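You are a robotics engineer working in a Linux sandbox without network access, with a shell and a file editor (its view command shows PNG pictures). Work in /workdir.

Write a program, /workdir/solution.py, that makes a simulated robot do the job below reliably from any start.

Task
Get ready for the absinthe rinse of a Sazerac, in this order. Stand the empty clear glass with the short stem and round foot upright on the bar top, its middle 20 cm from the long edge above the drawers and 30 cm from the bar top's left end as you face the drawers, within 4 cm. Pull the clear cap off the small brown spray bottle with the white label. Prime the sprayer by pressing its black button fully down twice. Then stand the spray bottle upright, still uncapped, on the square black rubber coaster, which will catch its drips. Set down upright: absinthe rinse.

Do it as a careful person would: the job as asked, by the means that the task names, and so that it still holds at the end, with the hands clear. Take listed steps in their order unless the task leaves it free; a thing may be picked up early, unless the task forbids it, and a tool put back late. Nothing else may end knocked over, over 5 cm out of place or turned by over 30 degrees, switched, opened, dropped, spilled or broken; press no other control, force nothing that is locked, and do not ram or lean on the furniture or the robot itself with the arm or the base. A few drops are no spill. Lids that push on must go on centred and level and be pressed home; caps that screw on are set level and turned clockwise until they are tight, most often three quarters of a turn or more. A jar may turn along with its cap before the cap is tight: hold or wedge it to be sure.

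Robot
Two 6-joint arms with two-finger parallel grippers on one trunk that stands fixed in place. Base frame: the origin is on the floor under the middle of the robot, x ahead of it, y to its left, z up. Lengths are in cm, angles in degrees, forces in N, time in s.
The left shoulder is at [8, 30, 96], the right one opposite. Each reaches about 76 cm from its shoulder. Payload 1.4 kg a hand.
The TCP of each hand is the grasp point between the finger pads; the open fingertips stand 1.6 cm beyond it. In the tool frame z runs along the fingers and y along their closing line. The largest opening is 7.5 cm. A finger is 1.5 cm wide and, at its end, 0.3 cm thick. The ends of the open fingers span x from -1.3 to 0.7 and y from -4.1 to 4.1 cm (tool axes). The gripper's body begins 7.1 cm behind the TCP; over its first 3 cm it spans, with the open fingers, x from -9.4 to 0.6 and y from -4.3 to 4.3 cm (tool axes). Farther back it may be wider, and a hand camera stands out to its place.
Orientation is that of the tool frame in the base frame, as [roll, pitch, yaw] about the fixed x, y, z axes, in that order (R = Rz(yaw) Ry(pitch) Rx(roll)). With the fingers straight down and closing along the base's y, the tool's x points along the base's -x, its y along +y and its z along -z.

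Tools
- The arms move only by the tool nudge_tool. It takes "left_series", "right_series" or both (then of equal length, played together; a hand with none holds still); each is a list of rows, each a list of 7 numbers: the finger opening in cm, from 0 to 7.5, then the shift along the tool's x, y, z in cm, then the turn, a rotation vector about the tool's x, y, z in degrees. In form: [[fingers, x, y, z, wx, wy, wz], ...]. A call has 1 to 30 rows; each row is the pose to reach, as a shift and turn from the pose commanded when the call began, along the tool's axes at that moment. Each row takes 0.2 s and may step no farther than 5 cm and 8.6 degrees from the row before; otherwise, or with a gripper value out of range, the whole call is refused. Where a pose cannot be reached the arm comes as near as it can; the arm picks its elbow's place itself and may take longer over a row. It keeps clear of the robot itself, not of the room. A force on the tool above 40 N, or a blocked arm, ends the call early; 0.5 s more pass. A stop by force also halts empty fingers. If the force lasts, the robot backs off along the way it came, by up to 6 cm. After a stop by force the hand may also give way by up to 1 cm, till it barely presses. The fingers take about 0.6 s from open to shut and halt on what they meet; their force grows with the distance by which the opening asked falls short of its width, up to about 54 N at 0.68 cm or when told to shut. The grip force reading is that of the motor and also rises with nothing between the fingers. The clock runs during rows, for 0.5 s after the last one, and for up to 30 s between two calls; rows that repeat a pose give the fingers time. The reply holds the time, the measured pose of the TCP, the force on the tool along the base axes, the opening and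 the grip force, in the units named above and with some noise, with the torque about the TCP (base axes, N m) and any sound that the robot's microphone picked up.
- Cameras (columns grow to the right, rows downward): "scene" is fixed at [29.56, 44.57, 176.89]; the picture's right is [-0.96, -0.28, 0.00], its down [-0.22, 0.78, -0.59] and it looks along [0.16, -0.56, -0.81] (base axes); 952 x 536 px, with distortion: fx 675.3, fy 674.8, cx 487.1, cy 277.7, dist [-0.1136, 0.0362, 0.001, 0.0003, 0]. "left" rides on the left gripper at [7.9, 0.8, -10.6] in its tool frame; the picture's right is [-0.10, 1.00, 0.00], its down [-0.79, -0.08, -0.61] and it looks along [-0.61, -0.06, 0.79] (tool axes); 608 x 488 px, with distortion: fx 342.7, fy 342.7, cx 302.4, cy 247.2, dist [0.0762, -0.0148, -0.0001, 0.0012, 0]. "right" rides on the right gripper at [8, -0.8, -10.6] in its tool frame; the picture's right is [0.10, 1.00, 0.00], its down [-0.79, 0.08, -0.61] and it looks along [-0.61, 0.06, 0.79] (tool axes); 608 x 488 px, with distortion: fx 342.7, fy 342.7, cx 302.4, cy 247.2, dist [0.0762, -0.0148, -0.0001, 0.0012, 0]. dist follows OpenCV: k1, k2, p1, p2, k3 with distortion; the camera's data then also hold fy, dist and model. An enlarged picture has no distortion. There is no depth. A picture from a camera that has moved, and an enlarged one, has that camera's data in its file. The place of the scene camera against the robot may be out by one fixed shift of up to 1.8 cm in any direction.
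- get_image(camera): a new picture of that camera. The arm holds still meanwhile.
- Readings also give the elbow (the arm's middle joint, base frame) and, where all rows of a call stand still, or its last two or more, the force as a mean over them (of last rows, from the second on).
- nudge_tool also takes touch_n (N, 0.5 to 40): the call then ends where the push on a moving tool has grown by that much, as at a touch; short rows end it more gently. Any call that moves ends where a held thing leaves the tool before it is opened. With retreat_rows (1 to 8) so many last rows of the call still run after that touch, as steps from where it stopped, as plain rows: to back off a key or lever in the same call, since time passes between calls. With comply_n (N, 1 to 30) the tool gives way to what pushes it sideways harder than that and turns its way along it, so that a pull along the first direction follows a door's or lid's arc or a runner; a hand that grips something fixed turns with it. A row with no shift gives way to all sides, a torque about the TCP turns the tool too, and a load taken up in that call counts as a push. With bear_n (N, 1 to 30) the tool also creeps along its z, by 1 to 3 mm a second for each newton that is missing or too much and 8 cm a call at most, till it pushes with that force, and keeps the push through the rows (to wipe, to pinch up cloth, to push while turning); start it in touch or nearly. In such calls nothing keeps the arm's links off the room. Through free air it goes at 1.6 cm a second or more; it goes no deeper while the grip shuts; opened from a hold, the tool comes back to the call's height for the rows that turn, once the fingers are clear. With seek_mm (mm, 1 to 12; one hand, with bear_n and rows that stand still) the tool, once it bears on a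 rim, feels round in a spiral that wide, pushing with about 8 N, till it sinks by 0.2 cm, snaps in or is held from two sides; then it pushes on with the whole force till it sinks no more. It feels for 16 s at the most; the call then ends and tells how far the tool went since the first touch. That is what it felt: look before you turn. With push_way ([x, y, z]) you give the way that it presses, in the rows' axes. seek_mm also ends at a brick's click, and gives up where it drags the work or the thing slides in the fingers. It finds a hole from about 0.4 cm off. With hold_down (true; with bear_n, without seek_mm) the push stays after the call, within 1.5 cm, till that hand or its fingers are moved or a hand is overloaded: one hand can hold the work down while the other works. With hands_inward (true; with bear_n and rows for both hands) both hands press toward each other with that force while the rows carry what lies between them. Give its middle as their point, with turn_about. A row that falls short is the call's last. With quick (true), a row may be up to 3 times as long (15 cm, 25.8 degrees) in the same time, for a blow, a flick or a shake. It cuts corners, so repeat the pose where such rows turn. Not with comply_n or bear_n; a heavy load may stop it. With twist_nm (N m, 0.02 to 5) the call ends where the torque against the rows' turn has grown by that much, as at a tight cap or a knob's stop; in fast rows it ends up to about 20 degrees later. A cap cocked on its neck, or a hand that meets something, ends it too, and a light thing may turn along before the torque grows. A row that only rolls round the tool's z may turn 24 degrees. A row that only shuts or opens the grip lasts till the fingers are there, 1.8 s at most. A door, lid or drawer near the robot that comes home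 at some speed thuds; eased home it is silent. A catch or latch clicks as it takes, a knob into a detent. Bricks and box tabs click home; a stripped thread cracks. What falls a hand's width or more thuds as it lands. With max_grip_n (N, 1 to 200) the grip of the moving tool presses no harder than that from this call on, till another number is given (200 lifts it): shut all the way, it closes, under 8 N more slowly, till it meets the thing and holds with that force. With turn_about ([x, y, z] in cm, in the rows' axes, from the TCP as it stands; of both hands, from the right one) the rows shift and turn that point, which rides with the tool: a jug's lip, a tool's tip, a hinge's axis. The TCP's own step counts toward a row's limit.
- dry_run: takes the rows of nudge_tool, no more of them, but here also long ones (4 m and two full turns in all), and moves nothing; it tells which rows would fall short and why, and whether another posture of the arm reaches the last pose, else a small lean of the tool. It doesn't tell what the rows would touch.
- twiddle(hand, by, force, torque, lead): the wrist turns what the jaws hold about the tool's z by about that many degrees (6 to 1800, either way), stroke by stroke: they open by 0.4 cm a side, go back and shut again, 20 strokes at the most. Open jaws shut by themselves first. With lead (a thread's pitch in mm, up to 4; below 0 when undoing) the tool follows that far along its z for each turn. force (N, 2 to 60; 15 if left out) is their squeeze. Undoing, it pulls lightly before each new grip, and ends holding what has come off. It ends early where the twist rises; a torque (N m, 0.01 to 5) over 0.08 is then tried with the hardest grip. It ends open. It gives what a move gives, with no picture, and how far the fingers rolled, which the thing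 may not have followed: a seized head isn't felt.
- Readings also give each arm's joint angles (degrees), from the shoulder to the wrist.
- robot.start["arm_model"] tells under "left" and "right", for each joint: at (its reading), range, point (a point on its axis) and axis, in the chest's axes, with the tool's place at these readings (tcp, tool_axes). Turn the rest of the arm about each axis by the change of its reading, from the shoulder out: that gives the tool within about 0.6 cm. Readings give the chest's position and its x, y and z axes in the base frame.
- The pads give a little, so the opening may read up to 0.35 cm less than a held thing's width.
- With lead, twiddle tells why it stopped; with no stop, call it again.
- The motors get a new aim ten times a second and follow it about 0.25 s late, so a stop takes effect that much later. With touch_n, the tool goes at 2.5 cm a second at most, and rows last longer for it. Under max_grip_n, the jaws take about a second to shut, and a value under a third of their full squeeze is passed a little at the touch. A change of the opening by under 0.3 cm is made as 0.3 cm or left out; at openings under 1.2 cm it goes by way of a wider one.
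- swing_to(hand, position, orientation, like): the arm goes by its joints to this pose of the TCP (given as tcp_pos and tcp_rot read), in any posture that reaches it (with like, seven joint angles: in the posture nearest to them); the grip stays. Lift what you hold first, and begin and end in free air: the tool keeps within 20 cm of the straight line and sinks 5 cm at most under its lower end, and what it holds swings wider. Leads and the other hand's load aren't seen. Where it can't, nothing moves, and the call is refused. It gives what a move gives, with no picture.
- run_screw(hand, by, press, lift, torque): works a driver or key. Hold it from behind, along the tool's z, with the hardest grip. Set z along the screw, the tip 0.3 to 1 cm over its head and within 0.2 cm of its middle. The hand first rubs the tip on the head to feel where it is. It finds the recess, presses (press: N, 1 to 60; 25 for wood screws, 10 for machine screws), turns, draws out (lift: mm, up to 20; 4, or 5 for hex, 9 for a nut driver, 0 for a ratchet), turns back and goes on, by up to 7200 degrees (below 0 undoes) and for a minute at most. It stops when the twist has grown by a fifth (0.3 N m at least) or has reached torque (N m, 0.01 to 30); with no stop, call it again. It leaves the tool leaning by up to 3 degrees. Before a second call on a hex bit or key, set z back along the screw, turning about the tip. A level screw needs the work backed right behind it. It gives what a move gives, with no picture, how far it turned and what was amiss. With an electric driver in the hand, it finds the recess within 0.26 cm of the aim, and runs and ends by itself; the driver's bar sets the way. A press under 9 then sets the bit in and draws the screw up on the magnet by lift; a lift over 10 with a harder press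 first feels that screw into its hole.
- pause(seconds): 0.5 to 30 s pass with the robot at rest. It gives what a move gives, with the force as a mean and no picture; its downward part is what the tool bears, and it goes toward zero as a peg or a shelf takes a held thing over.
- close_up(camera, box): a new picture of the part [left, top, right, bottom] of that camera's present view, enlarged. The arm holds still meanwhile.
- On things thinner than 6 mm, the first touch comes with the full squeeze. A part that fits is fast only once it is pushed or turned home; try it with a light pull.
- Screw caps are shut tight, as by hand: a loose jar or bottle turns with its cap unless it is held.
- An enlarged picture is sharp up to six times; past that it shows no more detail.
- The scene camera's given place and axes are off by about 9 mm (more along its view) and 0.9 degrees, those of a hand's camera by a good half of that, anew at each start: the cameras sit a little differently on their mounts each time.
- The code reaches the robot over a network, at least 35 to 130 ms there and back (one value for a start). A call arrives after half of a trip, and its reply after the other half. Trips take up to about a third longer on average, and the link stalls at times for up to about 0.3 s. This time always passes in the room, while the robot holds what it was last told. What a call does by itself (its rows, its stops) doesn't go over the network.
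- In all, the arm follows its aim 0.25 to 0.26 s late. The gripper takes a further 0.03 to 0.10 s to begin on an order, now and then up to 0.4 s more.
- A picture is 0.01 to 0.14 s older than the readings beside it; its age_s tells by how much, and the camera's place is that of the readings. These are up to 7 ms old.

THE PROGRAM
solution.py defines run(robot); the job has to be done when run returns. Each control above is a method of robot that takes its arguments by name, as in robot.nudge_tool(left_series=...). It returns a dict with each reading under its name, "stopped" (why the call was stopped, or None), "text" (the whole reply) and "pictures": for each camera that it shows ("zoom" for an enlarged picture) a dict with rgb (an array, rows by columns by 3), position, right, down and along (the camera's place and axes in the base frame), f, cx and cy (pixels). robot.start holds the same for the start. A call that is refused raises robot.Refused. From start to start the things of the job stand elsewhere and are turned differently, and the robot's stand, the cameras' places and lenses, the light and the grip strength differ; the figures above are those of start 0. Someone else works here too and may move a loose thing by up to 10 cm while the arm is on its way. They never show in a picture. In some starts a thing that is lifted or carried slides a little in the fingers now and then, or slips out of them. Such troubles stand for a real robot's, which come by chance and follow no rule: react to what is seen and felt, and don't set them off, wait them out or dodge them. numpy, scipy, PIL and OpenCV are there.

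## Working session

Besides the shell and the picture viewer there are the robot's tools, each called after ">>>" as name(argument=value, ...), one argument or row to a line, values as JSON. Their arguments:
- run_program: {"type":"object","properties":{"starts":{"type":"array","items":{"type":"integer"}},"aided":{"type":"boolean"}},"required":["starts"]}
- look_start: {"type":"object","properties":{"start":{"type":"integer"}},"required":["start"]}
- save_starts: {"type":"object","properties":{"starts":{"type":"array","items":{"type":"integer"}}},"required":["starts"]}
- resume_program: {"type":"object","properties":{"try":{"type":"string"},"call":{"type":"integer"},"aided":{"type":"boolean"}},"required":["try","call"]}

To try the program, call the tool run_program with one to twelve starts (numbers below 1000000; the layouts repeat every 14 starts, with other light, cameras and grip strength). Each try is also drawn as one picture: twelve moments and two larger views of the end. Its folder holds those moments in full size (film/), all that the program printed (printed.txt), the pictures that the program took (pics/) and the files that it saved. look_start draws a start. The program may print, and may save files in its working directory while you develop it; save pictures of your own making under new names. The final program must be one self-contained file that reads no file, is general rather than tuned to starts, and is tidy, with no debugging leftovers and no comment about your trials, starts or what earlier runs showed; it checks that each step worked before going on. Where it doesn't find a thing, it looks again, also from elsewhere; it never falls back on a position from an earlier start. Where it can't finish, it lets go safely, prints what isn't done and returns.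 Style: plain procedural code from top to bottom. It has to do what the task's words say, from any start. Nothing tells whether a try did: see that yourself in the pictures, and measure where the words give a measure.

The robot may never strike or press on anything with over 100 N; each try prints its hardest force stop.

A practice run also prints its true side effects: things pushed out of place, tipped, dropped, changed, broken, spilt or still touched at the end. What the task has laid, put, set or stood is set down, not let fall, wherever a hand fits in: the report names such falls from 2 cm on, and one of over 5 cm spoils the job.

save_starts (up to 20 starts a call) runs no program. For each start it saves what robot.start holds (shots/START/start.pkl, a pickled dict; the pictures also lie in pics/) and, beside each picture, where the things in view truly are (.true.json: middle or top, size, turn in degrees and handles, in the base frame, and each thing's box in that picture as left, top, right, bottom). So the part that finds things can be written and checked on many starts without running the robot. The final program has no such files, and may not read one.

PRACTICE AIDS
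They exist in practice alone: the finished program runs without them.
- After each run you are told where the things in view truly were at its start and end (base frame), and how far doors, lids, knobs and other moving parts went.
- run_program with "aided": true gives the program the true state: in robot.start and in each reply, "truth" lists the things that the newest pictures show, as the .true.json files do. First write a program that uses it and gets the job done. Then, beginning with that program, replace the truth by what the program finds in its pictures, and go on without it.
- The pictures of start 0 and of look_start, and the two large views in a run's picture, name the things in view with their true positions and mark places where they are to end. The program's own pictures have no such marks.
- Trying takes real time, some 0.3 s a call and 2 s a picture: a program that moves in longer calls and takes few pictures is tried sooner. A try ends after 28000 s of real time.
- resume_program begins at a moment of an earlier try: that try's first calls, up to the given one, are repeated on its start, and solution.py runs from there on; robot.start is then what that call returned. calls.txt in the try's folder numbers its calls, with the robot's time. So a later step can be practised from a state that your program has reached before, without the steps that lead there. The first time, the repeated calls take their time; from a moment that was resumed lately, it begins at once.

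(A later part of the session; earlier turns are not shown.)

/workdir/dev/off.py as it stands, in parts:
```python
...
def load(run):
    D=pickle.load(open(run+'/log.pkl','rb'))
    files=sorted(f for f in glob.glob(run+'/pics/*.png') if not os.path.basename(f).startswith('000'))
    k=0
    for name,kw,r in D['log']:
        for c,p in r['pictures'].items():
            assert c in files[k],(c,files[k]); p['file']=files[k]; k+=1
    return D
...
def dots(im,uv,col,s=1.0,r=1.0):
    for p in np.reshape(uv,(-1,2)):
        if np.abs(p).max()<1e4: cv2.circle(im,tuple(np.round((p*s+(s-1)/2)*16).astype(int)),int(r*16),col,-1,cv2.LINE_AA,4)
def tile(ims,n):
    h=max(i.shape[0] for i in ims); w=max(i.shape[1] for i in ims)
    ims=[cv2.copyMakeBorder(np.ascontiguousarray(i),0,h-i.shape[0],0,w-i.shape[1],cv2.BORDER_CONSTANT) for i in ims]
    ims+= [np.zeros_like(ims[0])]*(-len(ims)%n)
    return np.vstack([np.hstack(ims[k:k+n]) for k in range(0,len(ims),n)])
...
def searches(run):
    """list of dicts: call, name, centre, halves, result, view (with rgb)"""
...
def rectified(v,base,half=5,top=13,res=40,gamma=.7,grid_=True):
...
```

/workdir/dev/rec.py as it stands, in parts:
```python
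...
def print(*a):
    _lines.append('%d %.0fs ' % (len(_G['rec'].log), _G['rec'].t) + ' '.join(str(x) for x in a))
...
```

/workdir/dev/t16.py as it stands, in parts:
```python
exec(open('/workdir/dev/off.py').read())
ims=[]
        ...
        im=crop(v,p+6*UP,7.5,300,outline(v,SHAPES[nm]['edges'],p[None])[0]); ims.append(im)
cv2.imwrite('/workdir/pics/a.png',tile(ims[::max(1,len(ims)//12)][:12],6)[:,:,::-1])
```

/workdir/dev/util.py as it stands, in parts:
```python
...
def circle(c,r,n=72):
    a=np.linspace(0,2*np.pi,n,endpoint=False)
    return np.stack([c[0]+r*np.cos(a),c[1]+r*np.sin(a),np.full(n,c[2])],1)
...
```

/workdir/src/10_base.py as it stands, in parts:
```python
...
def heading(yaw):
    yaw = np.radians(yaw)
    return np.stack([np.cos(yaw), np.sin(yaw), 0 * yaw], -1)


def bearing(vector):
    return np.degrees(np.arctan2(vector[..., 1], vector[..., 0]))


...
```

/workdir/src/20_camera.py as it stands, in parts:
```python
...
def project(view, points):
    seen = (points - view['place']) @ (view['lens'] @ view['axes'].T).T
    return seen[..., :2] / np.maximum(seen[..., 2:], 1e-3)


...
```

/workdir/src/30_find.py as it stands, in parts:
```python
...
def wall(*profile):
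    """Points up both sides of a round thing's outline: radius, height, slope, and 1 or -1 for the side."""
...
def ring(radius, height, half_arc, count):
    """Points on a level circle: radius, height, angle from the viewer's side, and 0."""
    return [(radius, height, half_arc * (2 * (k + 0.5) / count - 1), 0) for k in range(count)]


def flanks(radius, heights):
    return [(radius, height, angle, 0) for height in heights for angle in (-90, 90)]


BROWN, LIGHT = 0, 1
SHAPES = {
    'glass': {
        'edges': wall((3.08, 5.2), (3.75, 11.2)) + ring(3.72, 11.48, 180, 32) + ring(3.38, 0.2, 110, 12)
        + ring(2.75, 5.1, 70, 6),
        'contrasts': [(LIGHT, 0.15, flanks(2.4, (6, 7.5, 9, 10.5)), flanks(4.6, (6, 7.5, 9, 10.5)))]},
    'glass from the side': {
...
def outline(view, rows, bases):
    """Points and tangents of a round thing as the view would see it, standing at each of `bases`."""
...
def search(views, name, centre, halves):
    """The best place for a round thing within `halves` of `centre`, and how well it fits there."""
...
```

```bash
cd /workdir && cut -c1-190 runs/010_start35/log.txt | grep -v "  move \|  bear " | head -150
```

```text
26 36s   calibrate 7 0.15 [ 0.3  -0.01 -0.21 -0.14  1.62 -1.37 -0.76]
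26 36s   find_corner (array([37.48, 45.81, 93.  ]), np.float64(-0.6), np.float64(70.6719827617635))
26 36s look 
30 36s   search scene glass [ 66.3 -11.5  93. ] d [  4.86 -11.54   0.  ] s 0.53
30 36s   search scene bottle [53.3 -1.4 93. ] d [-8.18 -1.45  0.  ] s 0.86
30 36s   search_coaster scene coaster [ 49.5 -16.2  93. ] d [-12.  -16.2   0. ] s 0.65
30 36s carry glass right t65 [ 66.34 -11.54] y27 -> [57.17 15.6 ] y21
30 36s come_in right glass t65 y27
33 49s   search scene glass [ 66.4 -11.5  93. ] d [0.03 0.03 0.  ] s 0.54
33 49s   search scene bottle [53.3 -1.5 93. ] d [-0.03 -0.03  0.  ] s 0.60
33 49s   search_coaster scene coaster [ 49.6 -16.2  93. ] d [0.1 0.  0. ] s 0.65
35 53s   search right glass from the side [ 66.5 -11.4  92.9] d [ 0.17  0.18 -0.09] s 0.47 tool [ 3.13 -0.17 10.42]
38 57s   search right glass from the side [ 66.6 -11.2  93.1] d [0.04 0.14 0.15] s 0.52 tool [3.67 0.16 6.01]
39 59s   come_in r err [ 0.02  0.07 -0.04] at [ 65.8 -11.6  99.1  27.   64.7] F [-8.2, -2.2, -1.0] w 7.5
40 61s   set_grip 0 r err [ 0.04  0.06 -0.02] at [ 65.8 -11.6  99.1  26.7  64.7] F [-2.5, -1.5, 0.7] w 6.91
43 64s   search right glass from the side [ 66.  -11.7  95.1] d [-0.58 -0.49 -0.49] s 0.67 tool [ 5.52 -0.07  2.84]
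46 77s   search right glass from the side [56.4 15.4 95.8] d [-0.75 -0.16  0.28] s 0.64 tool [ 5.4  -0.04  2.74]
50 86s   set_grip 7.5 r err [0.12 0.12 0.11] at [56.1 15.6 99.4 22.4 65.1] F [-0.2, 0.2, 1.1] w 7.5
53 97s look 
54 97s   search scene glass [56.5 15.8 93. ] d [-0.62  0.22  0.  ] s 0.64
54 97s   search scene bottle [53.3 -1.5 93. ] d [0. 0. 0.] s 0.82
54 97s   search_coaster scene coaster [ 49.6 -16.2  93. ] d [0. 0. 0.] s 0.65
54 97s carry bottle left t67 [53.27 -1.48] y-33 -> [45.94 -1.23] y-38
54 97s come_in left bottle t67 y-33
57 103s   search scene glass [56.5 15.8 93. ] d [0. 0. 0.] s 0.65
57 103s   search scene bottle [53.3 -1.5 93. ] d [0.03 0.   0.  ] s 0.82
57 103s   search_coaster scene coaster [ 49.5 -16.3  93. ] d [-0.1 -0.1  0. ] s 0.64
59 106s   search left bottle [53.9 -1.8 93. ] d [ 0.65 -0.31  0.03] s 0.80 tool [3.06 0.03 9.08]
62 110s   search left bottle [53.8 -1.7 93. ] d [-0.09  0.09  0.  ] s 0.86 tool [ 4.75 -0.01  4.84]
63 112s   come_in l err [ 0.04 -0.02 -0.06] at [ 53.4  -1.4  99.3 -33.6  67.2] F [-4.4, 3.5, -0.4] w 6.51
64 114s   set_grip 0 l err [ 0.05 -0.04 -0.11] at [ 53.4  -1.4  99.2 -33.7  67.2] F [-4.2, 2.7, 0.4] w 3.74
67 117s   search left bottle [53.7 -1.6 95.2] d [-0.18  0.15 -0.34] s 0.93 tool [ 5.5  -0.04  2.86]
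70 121s   search left bottle [45.7 -1.3 95.6] d [-0.21 -0.03  0.09] s 0.93 tool [ 5.52 -0.03  2.85]
74 128s   set_grip 6.4 l err [0.1  0.05 0.09] at [ 45.2  -1.   99.3 -38.3  66.7] F [-0.7, -0.5, -0.2] w 6.43
77 137s look 
78 137s   search scene glass [56.5 15.8 93. ] d [0. 0. 0.] s 0.63
78 137s   search scene bottle [45.2 -0.9 93. ] d [-0.74  0.31  0.  ] s 0.91
78 137s   search_coaster scene coaster [ 49.5 -16.3  93. ] d [0. 0. 0.] s 0.66
78 137s come_in right bottle t67 y96
81 144s   search scene glass [56.5 15.9 93. ] d [0.   0.06 0.  ] s 0.65
81 144s   search scene bottle [45.2 -0.9 93. ] d [0.   0.03 0.  ] s 0.90
81 144s   search_coaster scene coaster [ 49.6 -16.2  93. ] d [0.1 0.1 0. ] s 0.64
83 148s   search right bottle [44.9 -0.3 92.9] d [-0.25  0.67 -0.09] s 1.05 tool [3.71 0.3  8.91]
86 152s   search right bottle [44.9 -0.2 93. ] d [-0.09  0.06  0.12] s 1.06 tool [4.53 0.08 5.06]
88 154s   come_in r err [ 0.   -0.03 -0.04] at [44.9 -0.8 99.3 96.5 67.2] F [5.8, -0.2, 0.8] w 6.51
89 156s   set_grip 0 r err [-0.03 -0.08 -0.19] at [44.9 -0.9 99.1 96.1 66.7] F [1.1, 0.5, -0.3] w 3.74
90 158s come_in left bottle t50 y276
94 168s   search left bottle [44.9 -1.2 92.9] d [-0.27 -0.35 -0.1 ] s 0.75 tool [ 6.83 -0.51 12.07]
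99 173s   search left bottle [45.  -1.8 92.6] d [ 0.12 -0.51 -0.3 ] s 0.78 tool [ 7.41 -0.06  9.95]
100 175s   come_in l err [-0.02  0.11  0.03] at [ 45.   -1.  104.4 -83.4  50. ] F [-5.2, 2.9, -2.2] w 3.02
101 177s   set_grip 0 l err [0.04 0.03 0.07] at [ 45.   -1.1 104.5 -83.2  50.1] F [-6.0, 3.4, -0.1] w 1.89
112 188s    !! {'heard': 'pop'} 
122 208s   set_grip 3.3899999999999997 l err [0.12 0.01 0.06] at [42.7 13.5 94.6  5.8 50.4] F [1.3, -1.7, 0.7] w 3.38
125 216s come_in left bottle t78 y276
129 226s   search left bottle [45.1 -2.3 93.1] d [-0.12 -1.36  0.06] s 0.32 tool [12.15 -0.21  8.11]
129 226s the bottle is not before the hand
129 226s stand_clear 
131 229s   set_grip 1.5 l err [-0.01  0.    0.03] at [ 44.6   3.1 106.7 -83.3  77.7] F [-0.1, 0.1, 0.2] w 1.49
137 242s   set_grip 6.4 r err [0.   0.01 0.07] at [44.8 -1.  99.1 95.6 66.4] F [3.2, 1.4, -0.1] w 6.43
140 252s look 
141 252s   search scene glass [56.6 15.9 93. ] d [0.03 0.03 0.  ] s 0.58
141 252s   search scene bottle [45. -1. 93.] d [-0.15 -0.06  0.  ] s 0.92
141 252s   search_coaster scene coaster [ 49.5 -16.2  93. ] d [-0.1  0.   0. ] s 0.64
141 252s come_in right bottle t67 y96
144 260s   search scene glass [56.6 15.9 93. ] d [0. 0. 0.] s 0.58
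144 260s   search scene bottle [45. -1. 93.] d [0. 0. 0.] s 0.91
144 260s   search_coaster scene coaster [ 49.5 -16.2  93. ] d [0. 0. 0.] s 0.65
146 264s   search right bottle [44.6 -0.3 92.9] d [-0.4   0.69 -0.12] s 1.05 tool [3.77 0.28 9.09]
149 267s   search right bottle [44.8 -0.3 93. ] d [ 0.12 -0.02  0.12] s 1.05 tool [ 4.67 -0.08  5.03]
150 269s   come_in r err [-0.03 -0.    0.1 ] at [44.8 -0.9 99.4 96.9 67.2] F [0.7, 0.0, 1.7] w 6.43
151 271s   set_grip 0 r err [-0.02  0.04 -0.1 ] at [44.8 -0.8 99.2 96.5 66.9] F [0.5, -0.6, 1.1] w 3.72
152 273s come_in left bottle t78 y276
156 283s   search left bottle [45.1 -1.2 92.9] d [ 0.06 -0.28 -0.07] s 0.34 tool [12.75 -0.    7.07]
156 283s the bottle is not before the hand
156 283s stand_clear 
158 285s   set_grip 1.5 l err [-0.02 -0.02  0.02] at [ 44.6   2.9 106.9 -83.7  77.8] F [-1.4, 0.3, 0.0] w 1.49
164 299s   set_grip 6.4 r err [ 0.05 -0.08  0.11] at [44.9 -0.9 99.2 96.5 67.1] F [-0.2, -0.5, 0.0] w 6.43
167 309s look 
168 309s   search scene glass [56.6 15.9 93. ] d [0. 0. 0.] s 0.55
168 309s   search scene bottle [45. -1. 93.] d [-0.06  0.    0.  ] s 0.92
168 309s   search_coaster scene coaster [ 49.5 -16.2  93. ] d [0. 0. 0.] s 0.65
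168 309s come_in right bottle t67 y96
171 316s   search scene glass [56.6 15.9 93. ] d [0. 0. 0.] s 0.55
171 316s   search scene bottle [45. -1. 93.] d [0. 0. 0.] s 0.92
171 316s   search_coaster scene coaster [ 49.5 -16.2  93. ] d [0. 0. 0.] s 0.64
173 320s   search right bottle [44.7 -0.3 92.9] d [-0.25  0.7  -0.09] s 1.08 tool [3.99 0.27 9.09]
176 324s   search right bottle [44.7 -0.2 93. ] d [-0.06  0.03  0.12] s 1.07 tool [4.52 0.02 4.99]
181 329s   come_in r err [-0.33 -0.03 -0.36] at [44.4 -0.8 99.  96.8 66.8] F [2.0, 1.1, -2.3] w 6.43
182 331s   set_grip 0 r err [-0.38 -0.04 -0.34] at [44.4 -0.9 99.  97.  66.7] F [0.8, 0.6, -0.5] w 3.76
183 333s come_in left bottle t78 y276
187 343s   search left bottle [44.6 -3.7 93. ] d [-0.43 -2.79  0.03] s 0.32 tool [12.15 -0.77  9.53]
187 343s the bottle is not before the hand
187 343s stand_clear 
189 345s   set_grip 1.5 l err [0.   0.03 0.01] at [ 44.5   3.1 106.9 -83.5  78. ] F [-0.1, -0.5, -0.4] w 1.49
195 359s   set_grip 6.4 r err [ 0.01 -0.02  0.05] at [44.3 -1.  99.  96.9 66.5] F [-0.5, -0.1, -1.1] w 6.36
198 369s look 
199 369s   search scene glass [56.6 15.9 93. ] d [0. 0. 0.] s 0.54
199 369s   search scene bottle [44.6 -1.  93. ] d [-0.34 -0.09  0.  ] s 0.91
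199 369s   search_coaster scene coaster [ 49.5 -16.2  93. ] d [0. 0. 0.] s 0.65
199 369s come_in right bottle t67 y96
202 376s   search scene glass [56.6 15.9 93. ] d [0.   0.03 0.  ] s 0.56
202 376s   search scene bottle [44.6 -1.  93. ] d [0. 0. 0.] s 0.91
202 376s   search_coaster scene coaster [ 49.6 -16.3  93. ] d [ 0.1 -0.1  0. ] s 0.65
204 381s   search right bottle [44.4 -0.5 92.9] d [-0.22  0.58 -0.06] s 1.06 tool [3.74 0.3  8.86]
207 384s   search right bottle [44.3 -0.3 93. ] d [-0.09  0.16  0.09] s 1.08 tool [4.59 0.16 5.24]
208 386s   come_in r err [ 0.1  -0.02  0.02] at [44.5 -0.9 99.3 96.8 66.9] F [5.0, 0.2, 1.2] w 6.36
209 388s   set_grip 0 r err [ 0.07 -0.02 -0.01] at [44.5 -0.9 99.3 96.8 67. ] F [5.1, 0.6, 0.1] w 3.72
210 390s come_in left bottle t78 y276
214 400s   search left bottle [44.9 -3.9 93. ] d [ 0.24 -2.85 -0.03] s 0.35 tool [12.1  -0.21  9.77]
214 400s the bottle is not before the hand
214 400s stand_clear 
216 402s   set_grip 1.5 l err [0.01 0.03 0.01] at [ 44.2   3.1 106.9 -83.1  77.8] F [0.4, 0.2, 1.1] w 1.49
222 416s   set_grip 6.4 r err [0.   0.   0.05] at [44.4 -0.9 99.3 96.5 66.8] F [0.4, 1.5, 1.2] w 6.43
225 426s look 
226 426s   search scene glass [56.6 15.9 93. ] d [0. 0. 0.] s 0.55
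226 426s   search scene bottle [44.6 -1.  93. ] d [0. 0. 0.] s 0.94
226 426s   search_coaster scene coaster [ 49.6 -16.2  93. ] d [0.  0.1 0. ] s 0.65
226 426s come_in right bottle t67 y96
229 433s   search scene glass [56.5 16.  93. ] d [-0.03  0.03  0.  ] s 0.56
229 433s   search scene bottle [44.6 -1.1 93. ] d [ 0.   -0.03  0.  ] s 0.92
229 433s   search_coaster scene coaster [ 49.5 -16.3  93. ] d [-0.1 -0.1  0. ] s 0.65
231 437s   search right bottle [44.3 -0.3 92.9] d [-0.31  0.7  -0.12] s 1.08 tool [3.89 0.31 8.99]
234 441s   search right bottle [44.3 -0.4 93. ] d [ 0.   -0.03  0.12] s 1.07 tool [4.54 0.06 4.91]
236 444s   come_in r err [ 0.01  0.05 -0.04] at [44.4 -0.9 99.3 96.8 67. ] F [8.1, 0.1, 1.6] w 6.43
237 446s   set_grip 0 r err [ 0.01  0.05 -0.06] at [44.4 -0.9 99.2 96.8 67. ] F [2.9, -0.1, 0.3] w 3.72
238 447s come_in left bottle t78 y276
242 457s   search left bottle [44.8 -3.7 93. ] d [ 0.12 -2.61  0.  ] s 0.36 tool [12.11 -0.36  9.37]
242 457s the bottle is not before the hand
242 457s stand_clear 
244 460s   set_grip 1.5 l err [0.01 0.03 0.02] at [ 44.3   3.  106.8 -83.3  77.9] F [-1.0, -0.1, -0.3] w 1.49
250 473s   set_grip 6.4 r err [ 0.08 -0.02  0.  ] at [44.5 -1.  99.2 96.3 67.1] F [3.2, -0.1, 0.5] w 6.43
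253 484s look 
254 484s   search scene glass [56.6 15.9 93. ] d [ 0.03 -0.03  0.  ] s 0.56
254 484s   search scene bottle [44.6 -1.  93. ] d [0.   0.03 0.  ] s 0.92
254 484s   search_coaster scene coaster [ 49.5 -16.3  93. ] d [0. 0. 0.] s 0.65
254 484s come_in right bottle t67 y96
257 491s   search scene glass [56.6 15.9 93. ] d [0. 0. 0.] s 0.57
257 491s   search scene bottle [44.6 -1.  93. ] d [0. 0. 0.] s 0.92
257 491s   search_coaster scene coaster [ 49.5 -16.3  93. ] d [0. 0. 0.] s 0.65
259 495s   search right bottle [44.3 -0.3 92.9] d [-0.34  0.76 -0.09] s 1.06 tool [3.67 0.27 9.08]
261 498s   search right bottle [44.3 -0.3 93. ] d [ 0.03 -0.02  0.12] s 1.07 tool [ 4.55 -0.1   4.99]
264 502s   come_in r err [ 0.07 -0.01 -0.04] at [44.5 -0.9 99.3 96.7 67. ] F [3.4, -0.3, -0.8] w 6.43
265 504s   set_grip 0 r err [ 0.07 -0.05 -0.05] at [44.5 -0.9 99.3 96.6 67. ] F [2.0, 0.6, 0.8] w 3.72
266 505s come_in left bottle t78 y276
270 515s   search left bottle [44.5 -2.  92.9] d [-0.15 -0.93 -0.07] s 0.30 tool [12.8  -0.34  7.74]
270 515s the bottle is not before the hand
270 515s stand_clear 
272 518s   set_grip 1.5 l err [0.05 0.05 0.05] at [ 44.2   3.  107.1 -83.1  78. ] F [1.7, -1.1, 0.7] w 1.49
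278 531s   set_grip 6.4 r err [-0.01  0.06  0.06] at [44.4 -0.9 99.3 96.7 66.9] F [2.2, 0.4, 0.9] w 6.43
281 542s look 
```

View /workdir/runs/010_start36/film.png

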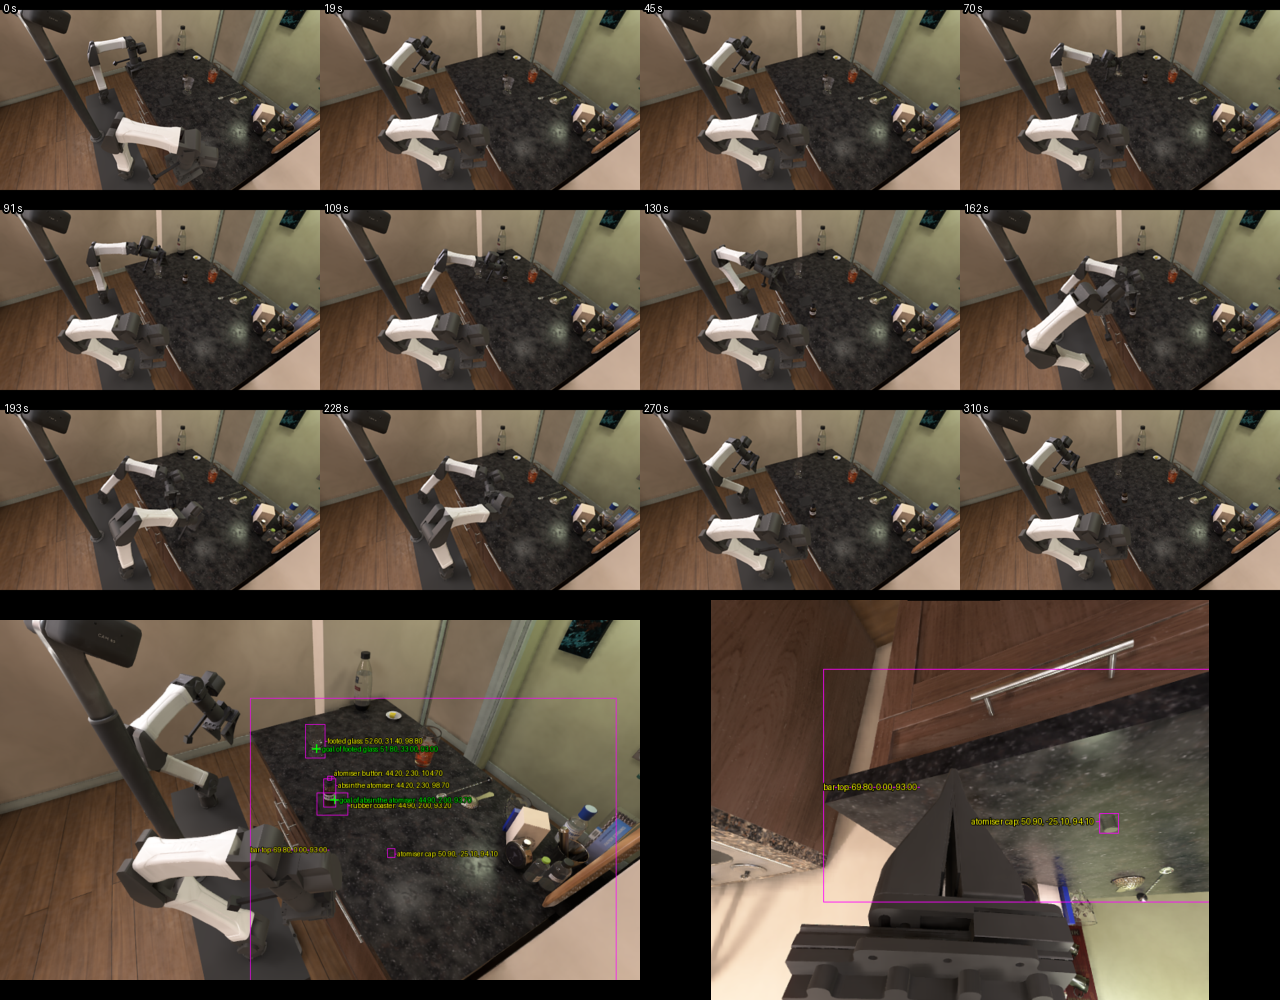

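```bash
cd /workdir && cat > dev/t17.py <<'E'
exec(open('/workdir/dev/off.py').read())
ims=[]
for run in sys.argv[1:]:
    L=[s for s in searches(run) if s['name']=='bottle' and 'hand' in s['view'] and (s['result'][0]-s['view']['tcp'])[2]<-9][:4]
    for s in L:
        v=s['view']; im=v['rgb'].copy(); b=s['result'][0]
        dots(im,project(v,outline(v,SHAPES['bottle']['edges'],b[None])[0]),(255,0,0))
        im=(255*(im/255.)**.7).astype(np.uint8)[::-1,::-1,::-1].copy(); cv2.putText(im,'%s %d %.2f'%(run,s['call'],s['result'][1]),(5,18),0,.55,(0,255,255),1); ims.append(cv2.resize(im,None,fx=.75,fy=.75,interpolation=cv2.INTER_AREA))
cv2.imwrite('/workdir/pics/a.png',tile(ims,4))
E
python dev/t17.py 010_start35 010_start36; cut -c1-170 runs/010_start36/log.txt | sed -n '/t50/,$p' | grep -v "search scene\|search_coaster"
```

```text
96 155s come_in right bottle t50 y71
100 166s   search right bottle [ 43.2 -11.6  92.5] d [-0.06  0.69 -0.47] s 0.88 tool [ 6.41  0.13 12.29]
101 168s   move r err [-0.06 -0.08 -0.08] at [ 42.4 -13.8 104.2  71.2  49.9] F [0.3, -0.3, 1.7] w 3.03
105 170s   search right bottle [ 43.1 -12.   92.8] d [-0.12 -0.42  0.3 ] s 0.91 tool [7.67 0.   8.78]
106 172s   move r err [ 0.24 -0.12  0.17] at [ 43.1 -12.8 104.8  71.1  50.3] F [-2.0, -1.1, -0.6] w 3.03
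109 174s   come_in r err [0.05 0.03 0.1 ] at [ 42.9 -12.6 104.7  71.3  50.1] F [-4.0, -2.4, -4.3] w 3.03
110 176s   set_grip 0 r err [0.08 0.09 0.31] at [ 43.  -12.6 104.9  71.2  50.2] F [1.4, -1.2, 0.7] w 1.9
111 177s   bear 7.0 l err [-0.01  0.01 -0.6 ] at [  43.3  -12.4   98.8 -108.4   66.1] F [-5.8, 2.4, 6.0] w 3.74
112 178s   bear -4.0 r err [0.1  0.11 0.43] at [ 43.  -12.6 105.   71.3  50.3] F [4.2, -0.2, -1.0] w 1.9
113 179s   bear 9.0 l err [-0.05  0.02 -0.65] at [  43.3  -12.3   98.7 -108.3   66.1] F [2.6, -0.5, 11.0] w 3.74
114 180s   bear -6.0 r err [0.13 0.12 0.45] at [ 43.  -12.5 105.1  71.3  50.4] F [-3.4, -1.4, -8.6] w 1.9
115 181s   bear 11.0 l err [-0.06  0.02 -0.7 ] at [  43.3  -12.3   98.7 -108.2   66. ] F [0.6, 0.8, 10.8] w 3.74
116 182s   bear -8.0 r err [ 0.2  -0.01  0.48] at [ 43.1 -12.7 105.1  71.   50.5] F [4.5, 0.2, -3.7] w 1.9
117 183s   bear 13.0 l err [-0.06  0.06 -0.75] at [  43.3  -12.3   98.6 -108.1   66. ] F [2.1, -0.6, 16.6] w 3.74
118 184s    !! {'heard': 'pop'} 
118 184s   bear -10.0 r err [1.26 1.16 5.06] at [ 44.2 -11.6 109.6  72.6  58. ] F [1.5, 0.8, 0.4] w 1.94
120 187s   bear 5.0 l err [-0.02  0.01 -0.56] at [  43.3  -12.4   98.8 -108.6   66.5] F [-10.3, 3.7, 2.1] w 3.74
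123 195s   move r err [ 0.13 -0.01  0.08] at [ 49.7 -26.4  94.8  14.4  50.1] F [0.0, -0.9, 3.3] w 1.87
124 196s   bear 2.5 r err [ 0.16 -0.01  0.  ] at [ 49.8 -26.4  94.7  14.5  50.3] F [0.4, -0.3, 3.1] w 1.87
126 199s   set_grip 3.37 r err [ 0.04 -0.11  0.12] at [ 49.8 -26.5  94.9  14.3  50.4] F [-0.2, 0.7, 0.2] w 3.37
127 201s   move r err [ 0.05  0.   -0.06] at [ 46.  -27.5  95.4  14.2  50.3] F [4.9, 1.0, 0.5] w 3.37
129 206s come_in right bottle t78 y71
133 217s   search right bottle [ 43.2 -10.7  92.5] d [-0.09  1.6  -0.49] s 0.52 tool [12.1   0.09  8.4 ]
134 219s   move r err [ 0.03 -0.12 -0.06] at [ 42.7 -12.4 105.6  71.2  77.9] F [0.0, -1.2, 1.7] w 0.0
138 222s   search right bottle [ 43.3 -10.5  92.6] d [0.07 0.2  0.06] s 0.48 tool [12.42 -0.01  4.59]
139 223s   move r err [ 0.01 -0.03 -0.04] at [ 43.2 -10.6 105.7  71.4  77.8] F [-6.9, -1.6, -2.3] w 0.0
139 223s   come_in r err [ 0.01 -0.03 -0.04] at [ 43.2 -10.6 105.7  71.4  77.8] F [-6.9, -1.6, -2.3] w 0.0
140 225s   bear 4.0 r err [ 0.03 -0.15 -0.77] at [ 43.2 -10.8 105.   70.8  76.9] F [-3.1, -0.9, 2.4] w 0.0
141 226s   bear 6.0 r err [ 0.05 -0.18 -0.79] at [ 43.3 -10.8 105.   70.7  76.9] F [-2.1, -1.7, 6.4] w 0.0
142 226s   bear 8.0 r err [ 0.02 -0.15 -0.87] at [ 43.2 -10.8 104.9  70.7  76.8] F [-2.2, 0.4, 7.3] w 0.0
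143 228s   bear 10.0 r err [ 0.03 -0.11 -0.99] at [ 43.2 -10.7 104.8  70.7  76.7] F [1.6, -0.4, 10.2] w 0.0
144 228s    !! {'heard': 'click'} 
144 228s   bear 12.0 r err [-0.01 -0.08 -1.2 ] at [ 43.2 -10.7 104.6  70.8  76.5] F [-0.5, -0.5, 11.1] w 0.0
145 230s   bear 20.2 r err [-0.18 -0.12 -1.81] at [ 43.  -10.7 104.   70.7  75.8] F [0.8, 0.2, 17.2] w 0.0
147 233s   bear 0.0 r err [ 0.22  0.03 -0.49] at [ 43.4 -10.6 105.3  71.3  77.8] F [-2.3, -0.3, -1.9] w 0.0
149 235s   bear 4.0 r err [-0.27 -0.17 -0.71] at [ 42.9 -10.8 105.1  70.9  76.7] F [-0.4, -0.1, 1.7] w 0.0
150 236s   bear 6.0 r err [-0.28 -0.19 -0.76] at [ 42.9 -10.8 105.   70.9  76.7] F [0.3, 0.0, 4.1] w 0.0
151 237s   bear 8.0 r err [-0.32 -0.16 -0.78] at [ 42.9 -10.7 105.   70.9  76.6] F [2.5, -0.3, 6.1] w 0.0
152 238s   bear 10.0 r err [-0.31 -0.22 -0.91] at [ 42.9 -10.8 104.9  70.8  76.3] F [0.4, 0.3, 6.7] w 0.0
153 239s   bear 12.0 r err [-0.31 -0.28 -1.09] at [ 42.9 -10.9 104.7  70.8  76.2] F [-0.6, 0.1, 8.0] w 0.0
154 240s    !! {'heard': 'click'} 
154 240s   bear 14.0 r err [-0.34 -0.3  -1.23] at [ 42.9 -10.9 104.6  70.6  76.1] F [-0.4, 1.0, 11.2] w 0.0
155 242s   bear 22.9 r err [-0.54 -0.28 -2.  ] at [ 42.6 -10.9 103.8  70.7  75.2] F [2.5, 0.8, 18.4] w 0.0
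157 245s   bear 0.0 r err [-0.09  0.07 -0.18] at [ 43.1 -10.5 105.6  71.4  77.7] F [0.3, 0.1, -3.4] w 0.0
158 247s   move r err [ 0.03  0.01 -0.17] at [ 41.9 -14.3 106.   71.4  77.6] F [0.9, 1.1, -3.1] w 0.0
161 255s   bear 3.0 l err [-0.08 -0.04 -0.48] at [  43.3  -12.4   98.9 -108.5   66.8] F [4.7, -1.7, 5.5] w 3.74
163 257s   set_grip 6.4 l err [0.06 0.01 0.1 ] at [  43.3  -12.4   99.  -108.5   67.1] F [1.0, -1.2, 0.1] w 6.43
164 260s   move l err [-0.09 -0.04 -1.06] at [  45.    -7.2   98.5 -108.2   66.6] F [-9.5, 1.0, -3.3] w 6.43
166 268s look 
167 268s carry bottle left t67 [ 43.18 -12.4 ] y-48 -> [45.43  0.8 ] y-36
167 268s come_in left bottle t67 y-48
172 278s   search left bottle [ 43.8 -13.1  93. ] d [ 0.65 -0.65  0.03] s 0.86 tool [3.49 0.14 9.3 ]
173 280s   move l err [-0.12  0.03  0.07] at [ 41.9 -10.9  99.4 -48.6  66.9] F [-3.7, 3.3, -1.1] w 6.43
177 282s   search left bottle [ 43.7 -13.   93.1] d [-0.15  0.06  0.06] s 0.85 tool [ 4.68 -0.1   4.9 ]
178 284s   move l err [-0.03 -0.    0.29] at [ 43.3 -12.5  99.7 -48.6  67.1] F [-4.2, 4.8, 0.4] w 6.43
179 285s   come_in l err [ 0.06  0.02 -0.01] at [ 43.4 -12.5  99.4 -49.1  67. ] F [1.3, -2.2, 3.5] w 6.43
180 288s   set_grip 0 l err [-0.05 -0.02 -0.27] at [ 43.2 -12.6  99.1 -49.1  66.8] F [-1.3, 2.1, 0.7] w 3.77
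181 289s   bear -1.0 l err [-0.01 -0.01 -0.23] at [ 43.3 -12.6  99.2 -49.1  66.9] F [-1.4, 1.6, -0.9] w 3.77
182 291s   move l err [-0.04  0.06 -0.64] at [ 43.3 -12.5 101.3 -48.8  66.5] F [0.0, 0.3, -4.7] w 3.77
183 291s   search left bottle [ 43.6 -12.9  95.2] d [-0.09  0.09 -0.4 ] s 0.83 tool [ 5.35 -0.02  2.91]
184 294s   move l err [-0.02 -0.1  -0.16] at [ 44.9   1.1 101.7 -36.6  66.8] F [2.6, -2.4, -0.5] w 3.77
185 294s   search left bottle [45.3  0.7 95.7] d [-0.15 -0.06  0.09] s 0.83 tool [ 5.38 -0.02  2.82]
186 297s   move l err [-0.17 -0.13  0.01] at [ 44.8   0.9  99.5 -36.6  66.5] F [0.8, -0.7, 2.4] w 3.77
187 298s   bear 2.5 l err [-0.14 -0.11 -0.14] at [ 44.8   0.9  99.3 -36.6  66.9] F [-4.0, 2.4, 3.0] w 3.77
189 301s   set_grip 6.4 l err [ 0.02 -0.03  0.12] at [ 44.8   0.9  99.4 -36.7  67.2] F [1.2, 0.2, 1.2] w 6.36
190 303s   move l err [ 0.04 -0.07  0.17] at [ 40.4   4.1 100.2 -36.9  67.6] F [3.8, -2.1, 0.4] w 6.36
192 310s look 
193 310s Done.
cpu 20
```

View /workdir/pics/a.png

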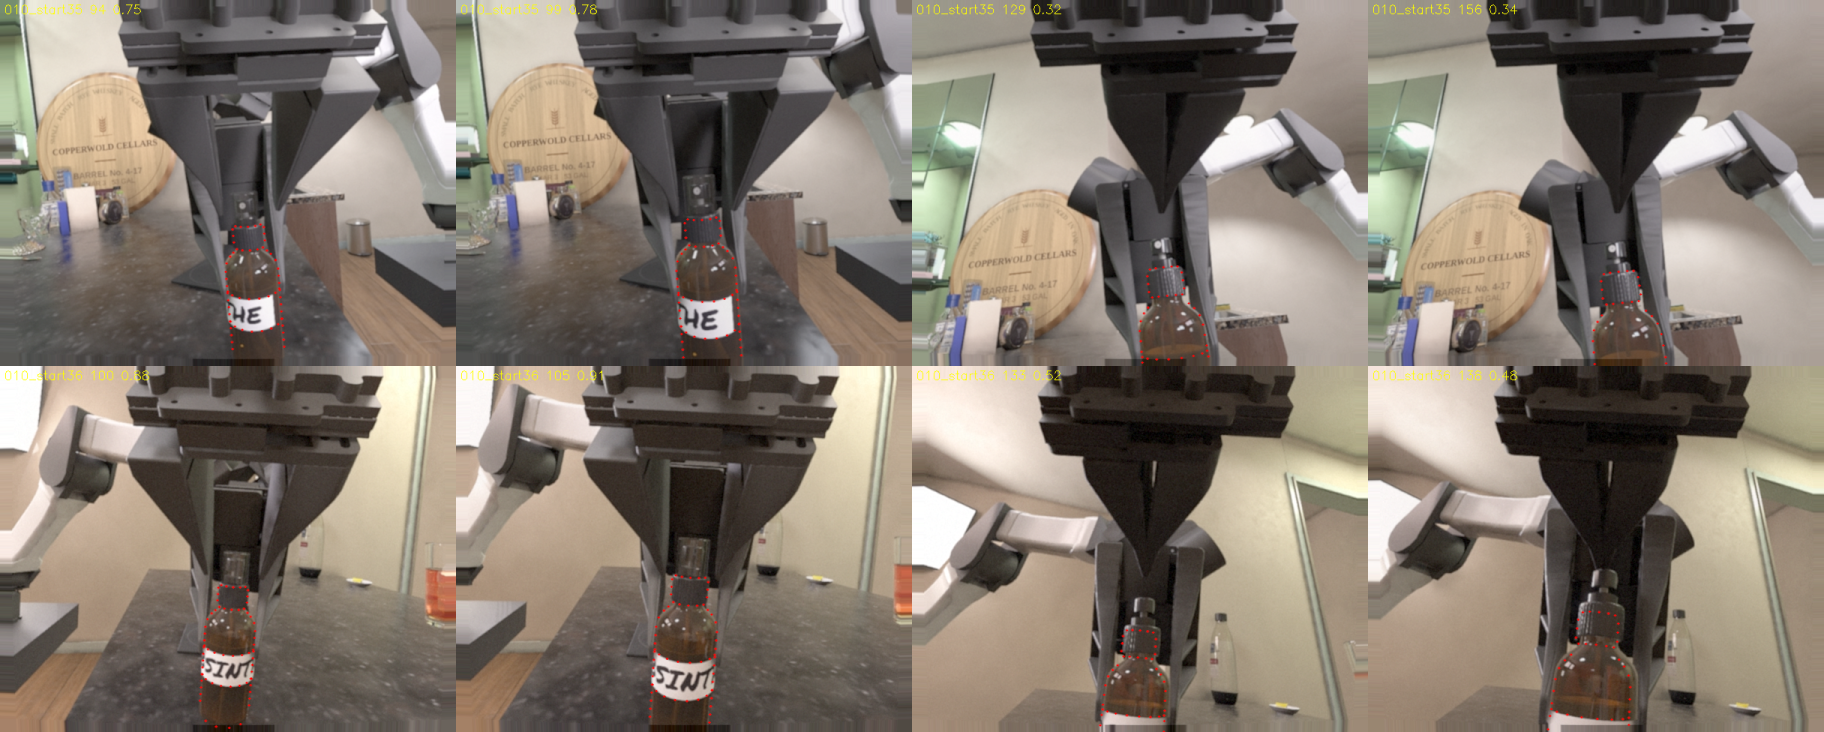

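```bash
cd /workdir && cat > dev/t18.py <<'E'
exec(open('/workdir/dev/off.py').read())
SHAPES['sprayer']={'edges': wall((1.93, 6.1), (1.93, 6.9), (1.72, 7.4), (1.15, 8.0)) + wall((1.14, 8.5), (1.14, 9.95))
   + wall((0.67,10.95),(0.67,11.35),(0.67,11.75)) + ring(1.12, 8.4, 70, 5) + ring(1.08, 10.05, 70, 5)+ring(0.62,11.8,70,4)+ring(0.67,10.9,60,3),
   'contrasts': [(BROWN, 0.15, flanks(1.1, (6.3, 7.0)), flanks(2.8, (6.3, 7.0))),
                 (BROWN, 0.1, ring(1.9, 7.0, 50, 3), ring(1.1, 9.2, 50, 3))]}
ims=[]
for run in sys.argv[1:]:
    L=[s for s in searches(run) if s['name'] in('bottle','sprayer') and 'hand' in s['view'] and abs(s['view']['tool'][2,2])<.3]
    for s in L:
        v=s['view']; b,sc=search([v],'sprayer',s['centre'],(2.4,2.4,1.2))
        a=heading(bearing(b-v['place']))
        print(run,s['call'],b,'along %.2f side %.2f z %.2f'%((b-s['centre'])@a,np.cross(a,b-s['centre'])[2],(b-s['centre'])[2]),'%.2f'%sc)
        if len(ims)<2 or run!=sys.argv[1]:
            im=rectified(v,b,3,13,70,.6)[:70*8]; ims.append(im[:,:,::-1])
cv2.imwrite('/workdir/pics/a.png',tile(ims,4))
E
python dev/t18.py 010_start35 010_start36
```

```text
010_start35 129 [45.14  0.32 92.75] along -1.21 side -0.06 z -0.25 0.45
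010_start35 156 [45.11 -0.83 92.93] along -0.12 side 0.06 z -0.07 0.51
010_start35 187 [44.44 -0.75 92.84] along -0.18 side -0.56 z -0.16 0.49
010_start35 214 [44.62 -0.35 92.84] along -0.69 side -0.03 z -0.16 0.49
010_start35 242 [44.59 -0.95 92.93] along -0.12 side -0.06 z -0.07 0.53
010_start35 270 [44.44 -0.12 92.81] along -0.92 side -0.22 z -0.19 0.43
010_start35 298 [44.65  0.84 92.69] along -1.91 side 0.08 z -0.31 0.41
010_start35 327 [44.44  0.8  92.63] along -1.96 side -0.04 z -0.37 0.47
010_start35 357 [44.04 -0.8  92.84] along -0.52 side -0.21 z -0.16 0.50
010_start35 384 [44.22 -1.17 92.96] along -0.12 side 0.03 z -0.04 0.50
010_start36 133 [ 42.62 -13.21  92.48] along -1.05 side 0.37 z -0.52 0.75
010_start36 138 [ 42.72 -12.76  92.61] along -2.09 side -0.17 z 0.10 0.69
```

View /workdir/pics/a.png

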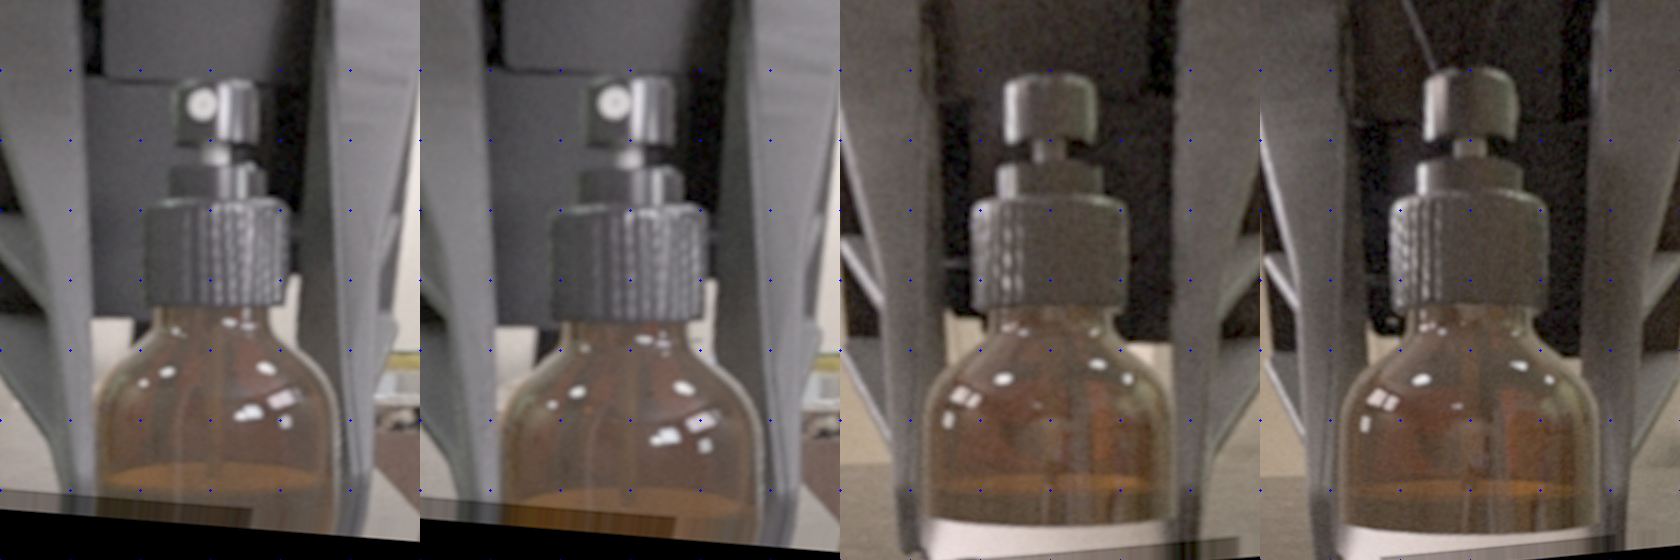

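```bash
cd /workdir && python - <<'E'
import json
for n in (0,5,9):
    for t in json.load(open(f'shots/{n}/pics/000_scene.true.json'))['things']:
        if 'atomiser' in t['name']: print({k:v for k,v in t.items() if k!='box'})
E
cat > dev/t19.py <<'E'
exec(open('/workdir/dev/off.py').read())
ims=[]
for run in sys.argv[1:]:
    L=[s for s in searches(run) if s['name']=='bottle' and 'hand' in s['view'] and abs(s['view']['tool'][2,2])>.3]
    for s in [L[1],L[5],L[-3]]:
        v=s['view']; b=s['result'][0]; print(s['call'],s['result'])
        im=rectified(v,b,3,13,60,.6); 
        for rad,z,sl,side in SHAPES['bottle']['edges']:
            if side: cv2.circle(im,(int((3+side*rad)*60),int((13-z)*60)),2,(255,0,0),-1)
        ims.append(im[:,:,::-1])
cv2.imwrite('/workdir/pics/a.png',tile(ims,6))
E
python dev/t19.py 010_start35 010_start36
```

```text
{'name': 'absinthe atomiser', 'centre': [47.6, 6.7, 98.2], 'size': [3.9, 3.9, 10.5], 'yaw': -47.0, 'tilt': 0, 'foot_top_z': [93.0, 103.5]}
{'name': 'atomiser button', 'centre': [47.6, 6.7, 104.3], 'handles': [[47.6, 6.7, 104.8]], 'moves': 'slides', 'axis': [0.0, 0.0, -1.0], 'now': -0.0, 'shut_open': [0.0, 0.4]}
{'name': 'atomiser cap', 'centre': [47.6, 6.7, 104.1], 'size': [2.0, 2.0, 2.2], 'yaw': -47.0, 'tilt': 0, 'foot_top_z': [103.0, 105.3]}
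{'name': 'absinthe atomiser', 'centre': [61.4, 17.1, 98.2], 'size': [3.9, 3.9, 10.5], 'yaw': 19.0, 'tilt': 0, 'foot_top_z': [93.0, 103.5]}
{'name': 'atomiser button', 'centre': [61.4, 17.1, 104.3], 'handles': [[61.4, 17.1, 104.8]], 'moves': 'slides', 'axis': [0.0, 0.0, -1.0], 'now': -0.0, 'shut_open': [0.0, 0.4]}
{'name': 'atomiser cap', 'centre': [61.4, 17.1, 104.1], 'size': [2.0, 2.0, 2.2], 'yaw': 19.0, 'tilt': 0, 'foot_top_z': [103.0, 105.3]}
{'name': 'absinthe atomiser', 'centre': [62.4, 33.6, 98.2], 'size': [3.9, 3.9, 10.5], 'yaw': -66.0, 'tilt': 0, 'foot_top_z': [93.0, 103.5]}
{'name': 'atomiser button', 'centre': [62.4, 33.6, 104.3], 'handles': [[62.4, 33.6, 104.8]], 'moves': 'slides', 'axis': [0.0, 0.0, -1.0], 'now': -0.0, 'shut_open': [0.0, 0.4]}
{'name': 'atomiser cap', 'centre': [62.4, 33.6, 104.1], 'size': [2.0, 2.0, 2.2], 'yaw': -66.0, 'tilt': 0, 'foot_top_z': [103.0, 105.3]}
62 (array([53.83, -1.7 , 93.03]), np.float64(0.8570330962388784))
86 (array([44.86, -0.19, 93.03]), np.float64(1.0623366808490649))
346 (array([43.94, -0.65, 93.03]), np.float64(1.076617930755204))
64 (array([69.61, 12.58, 92.78]), np.float64(0.902653544416885))
92 (array([ 43.14, -12.92,  93.09]), np.float64(0.879884023832101))
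177 (array([ 43.68, -12.99,  93.09]), np.float64(0.8522533730235868))
```

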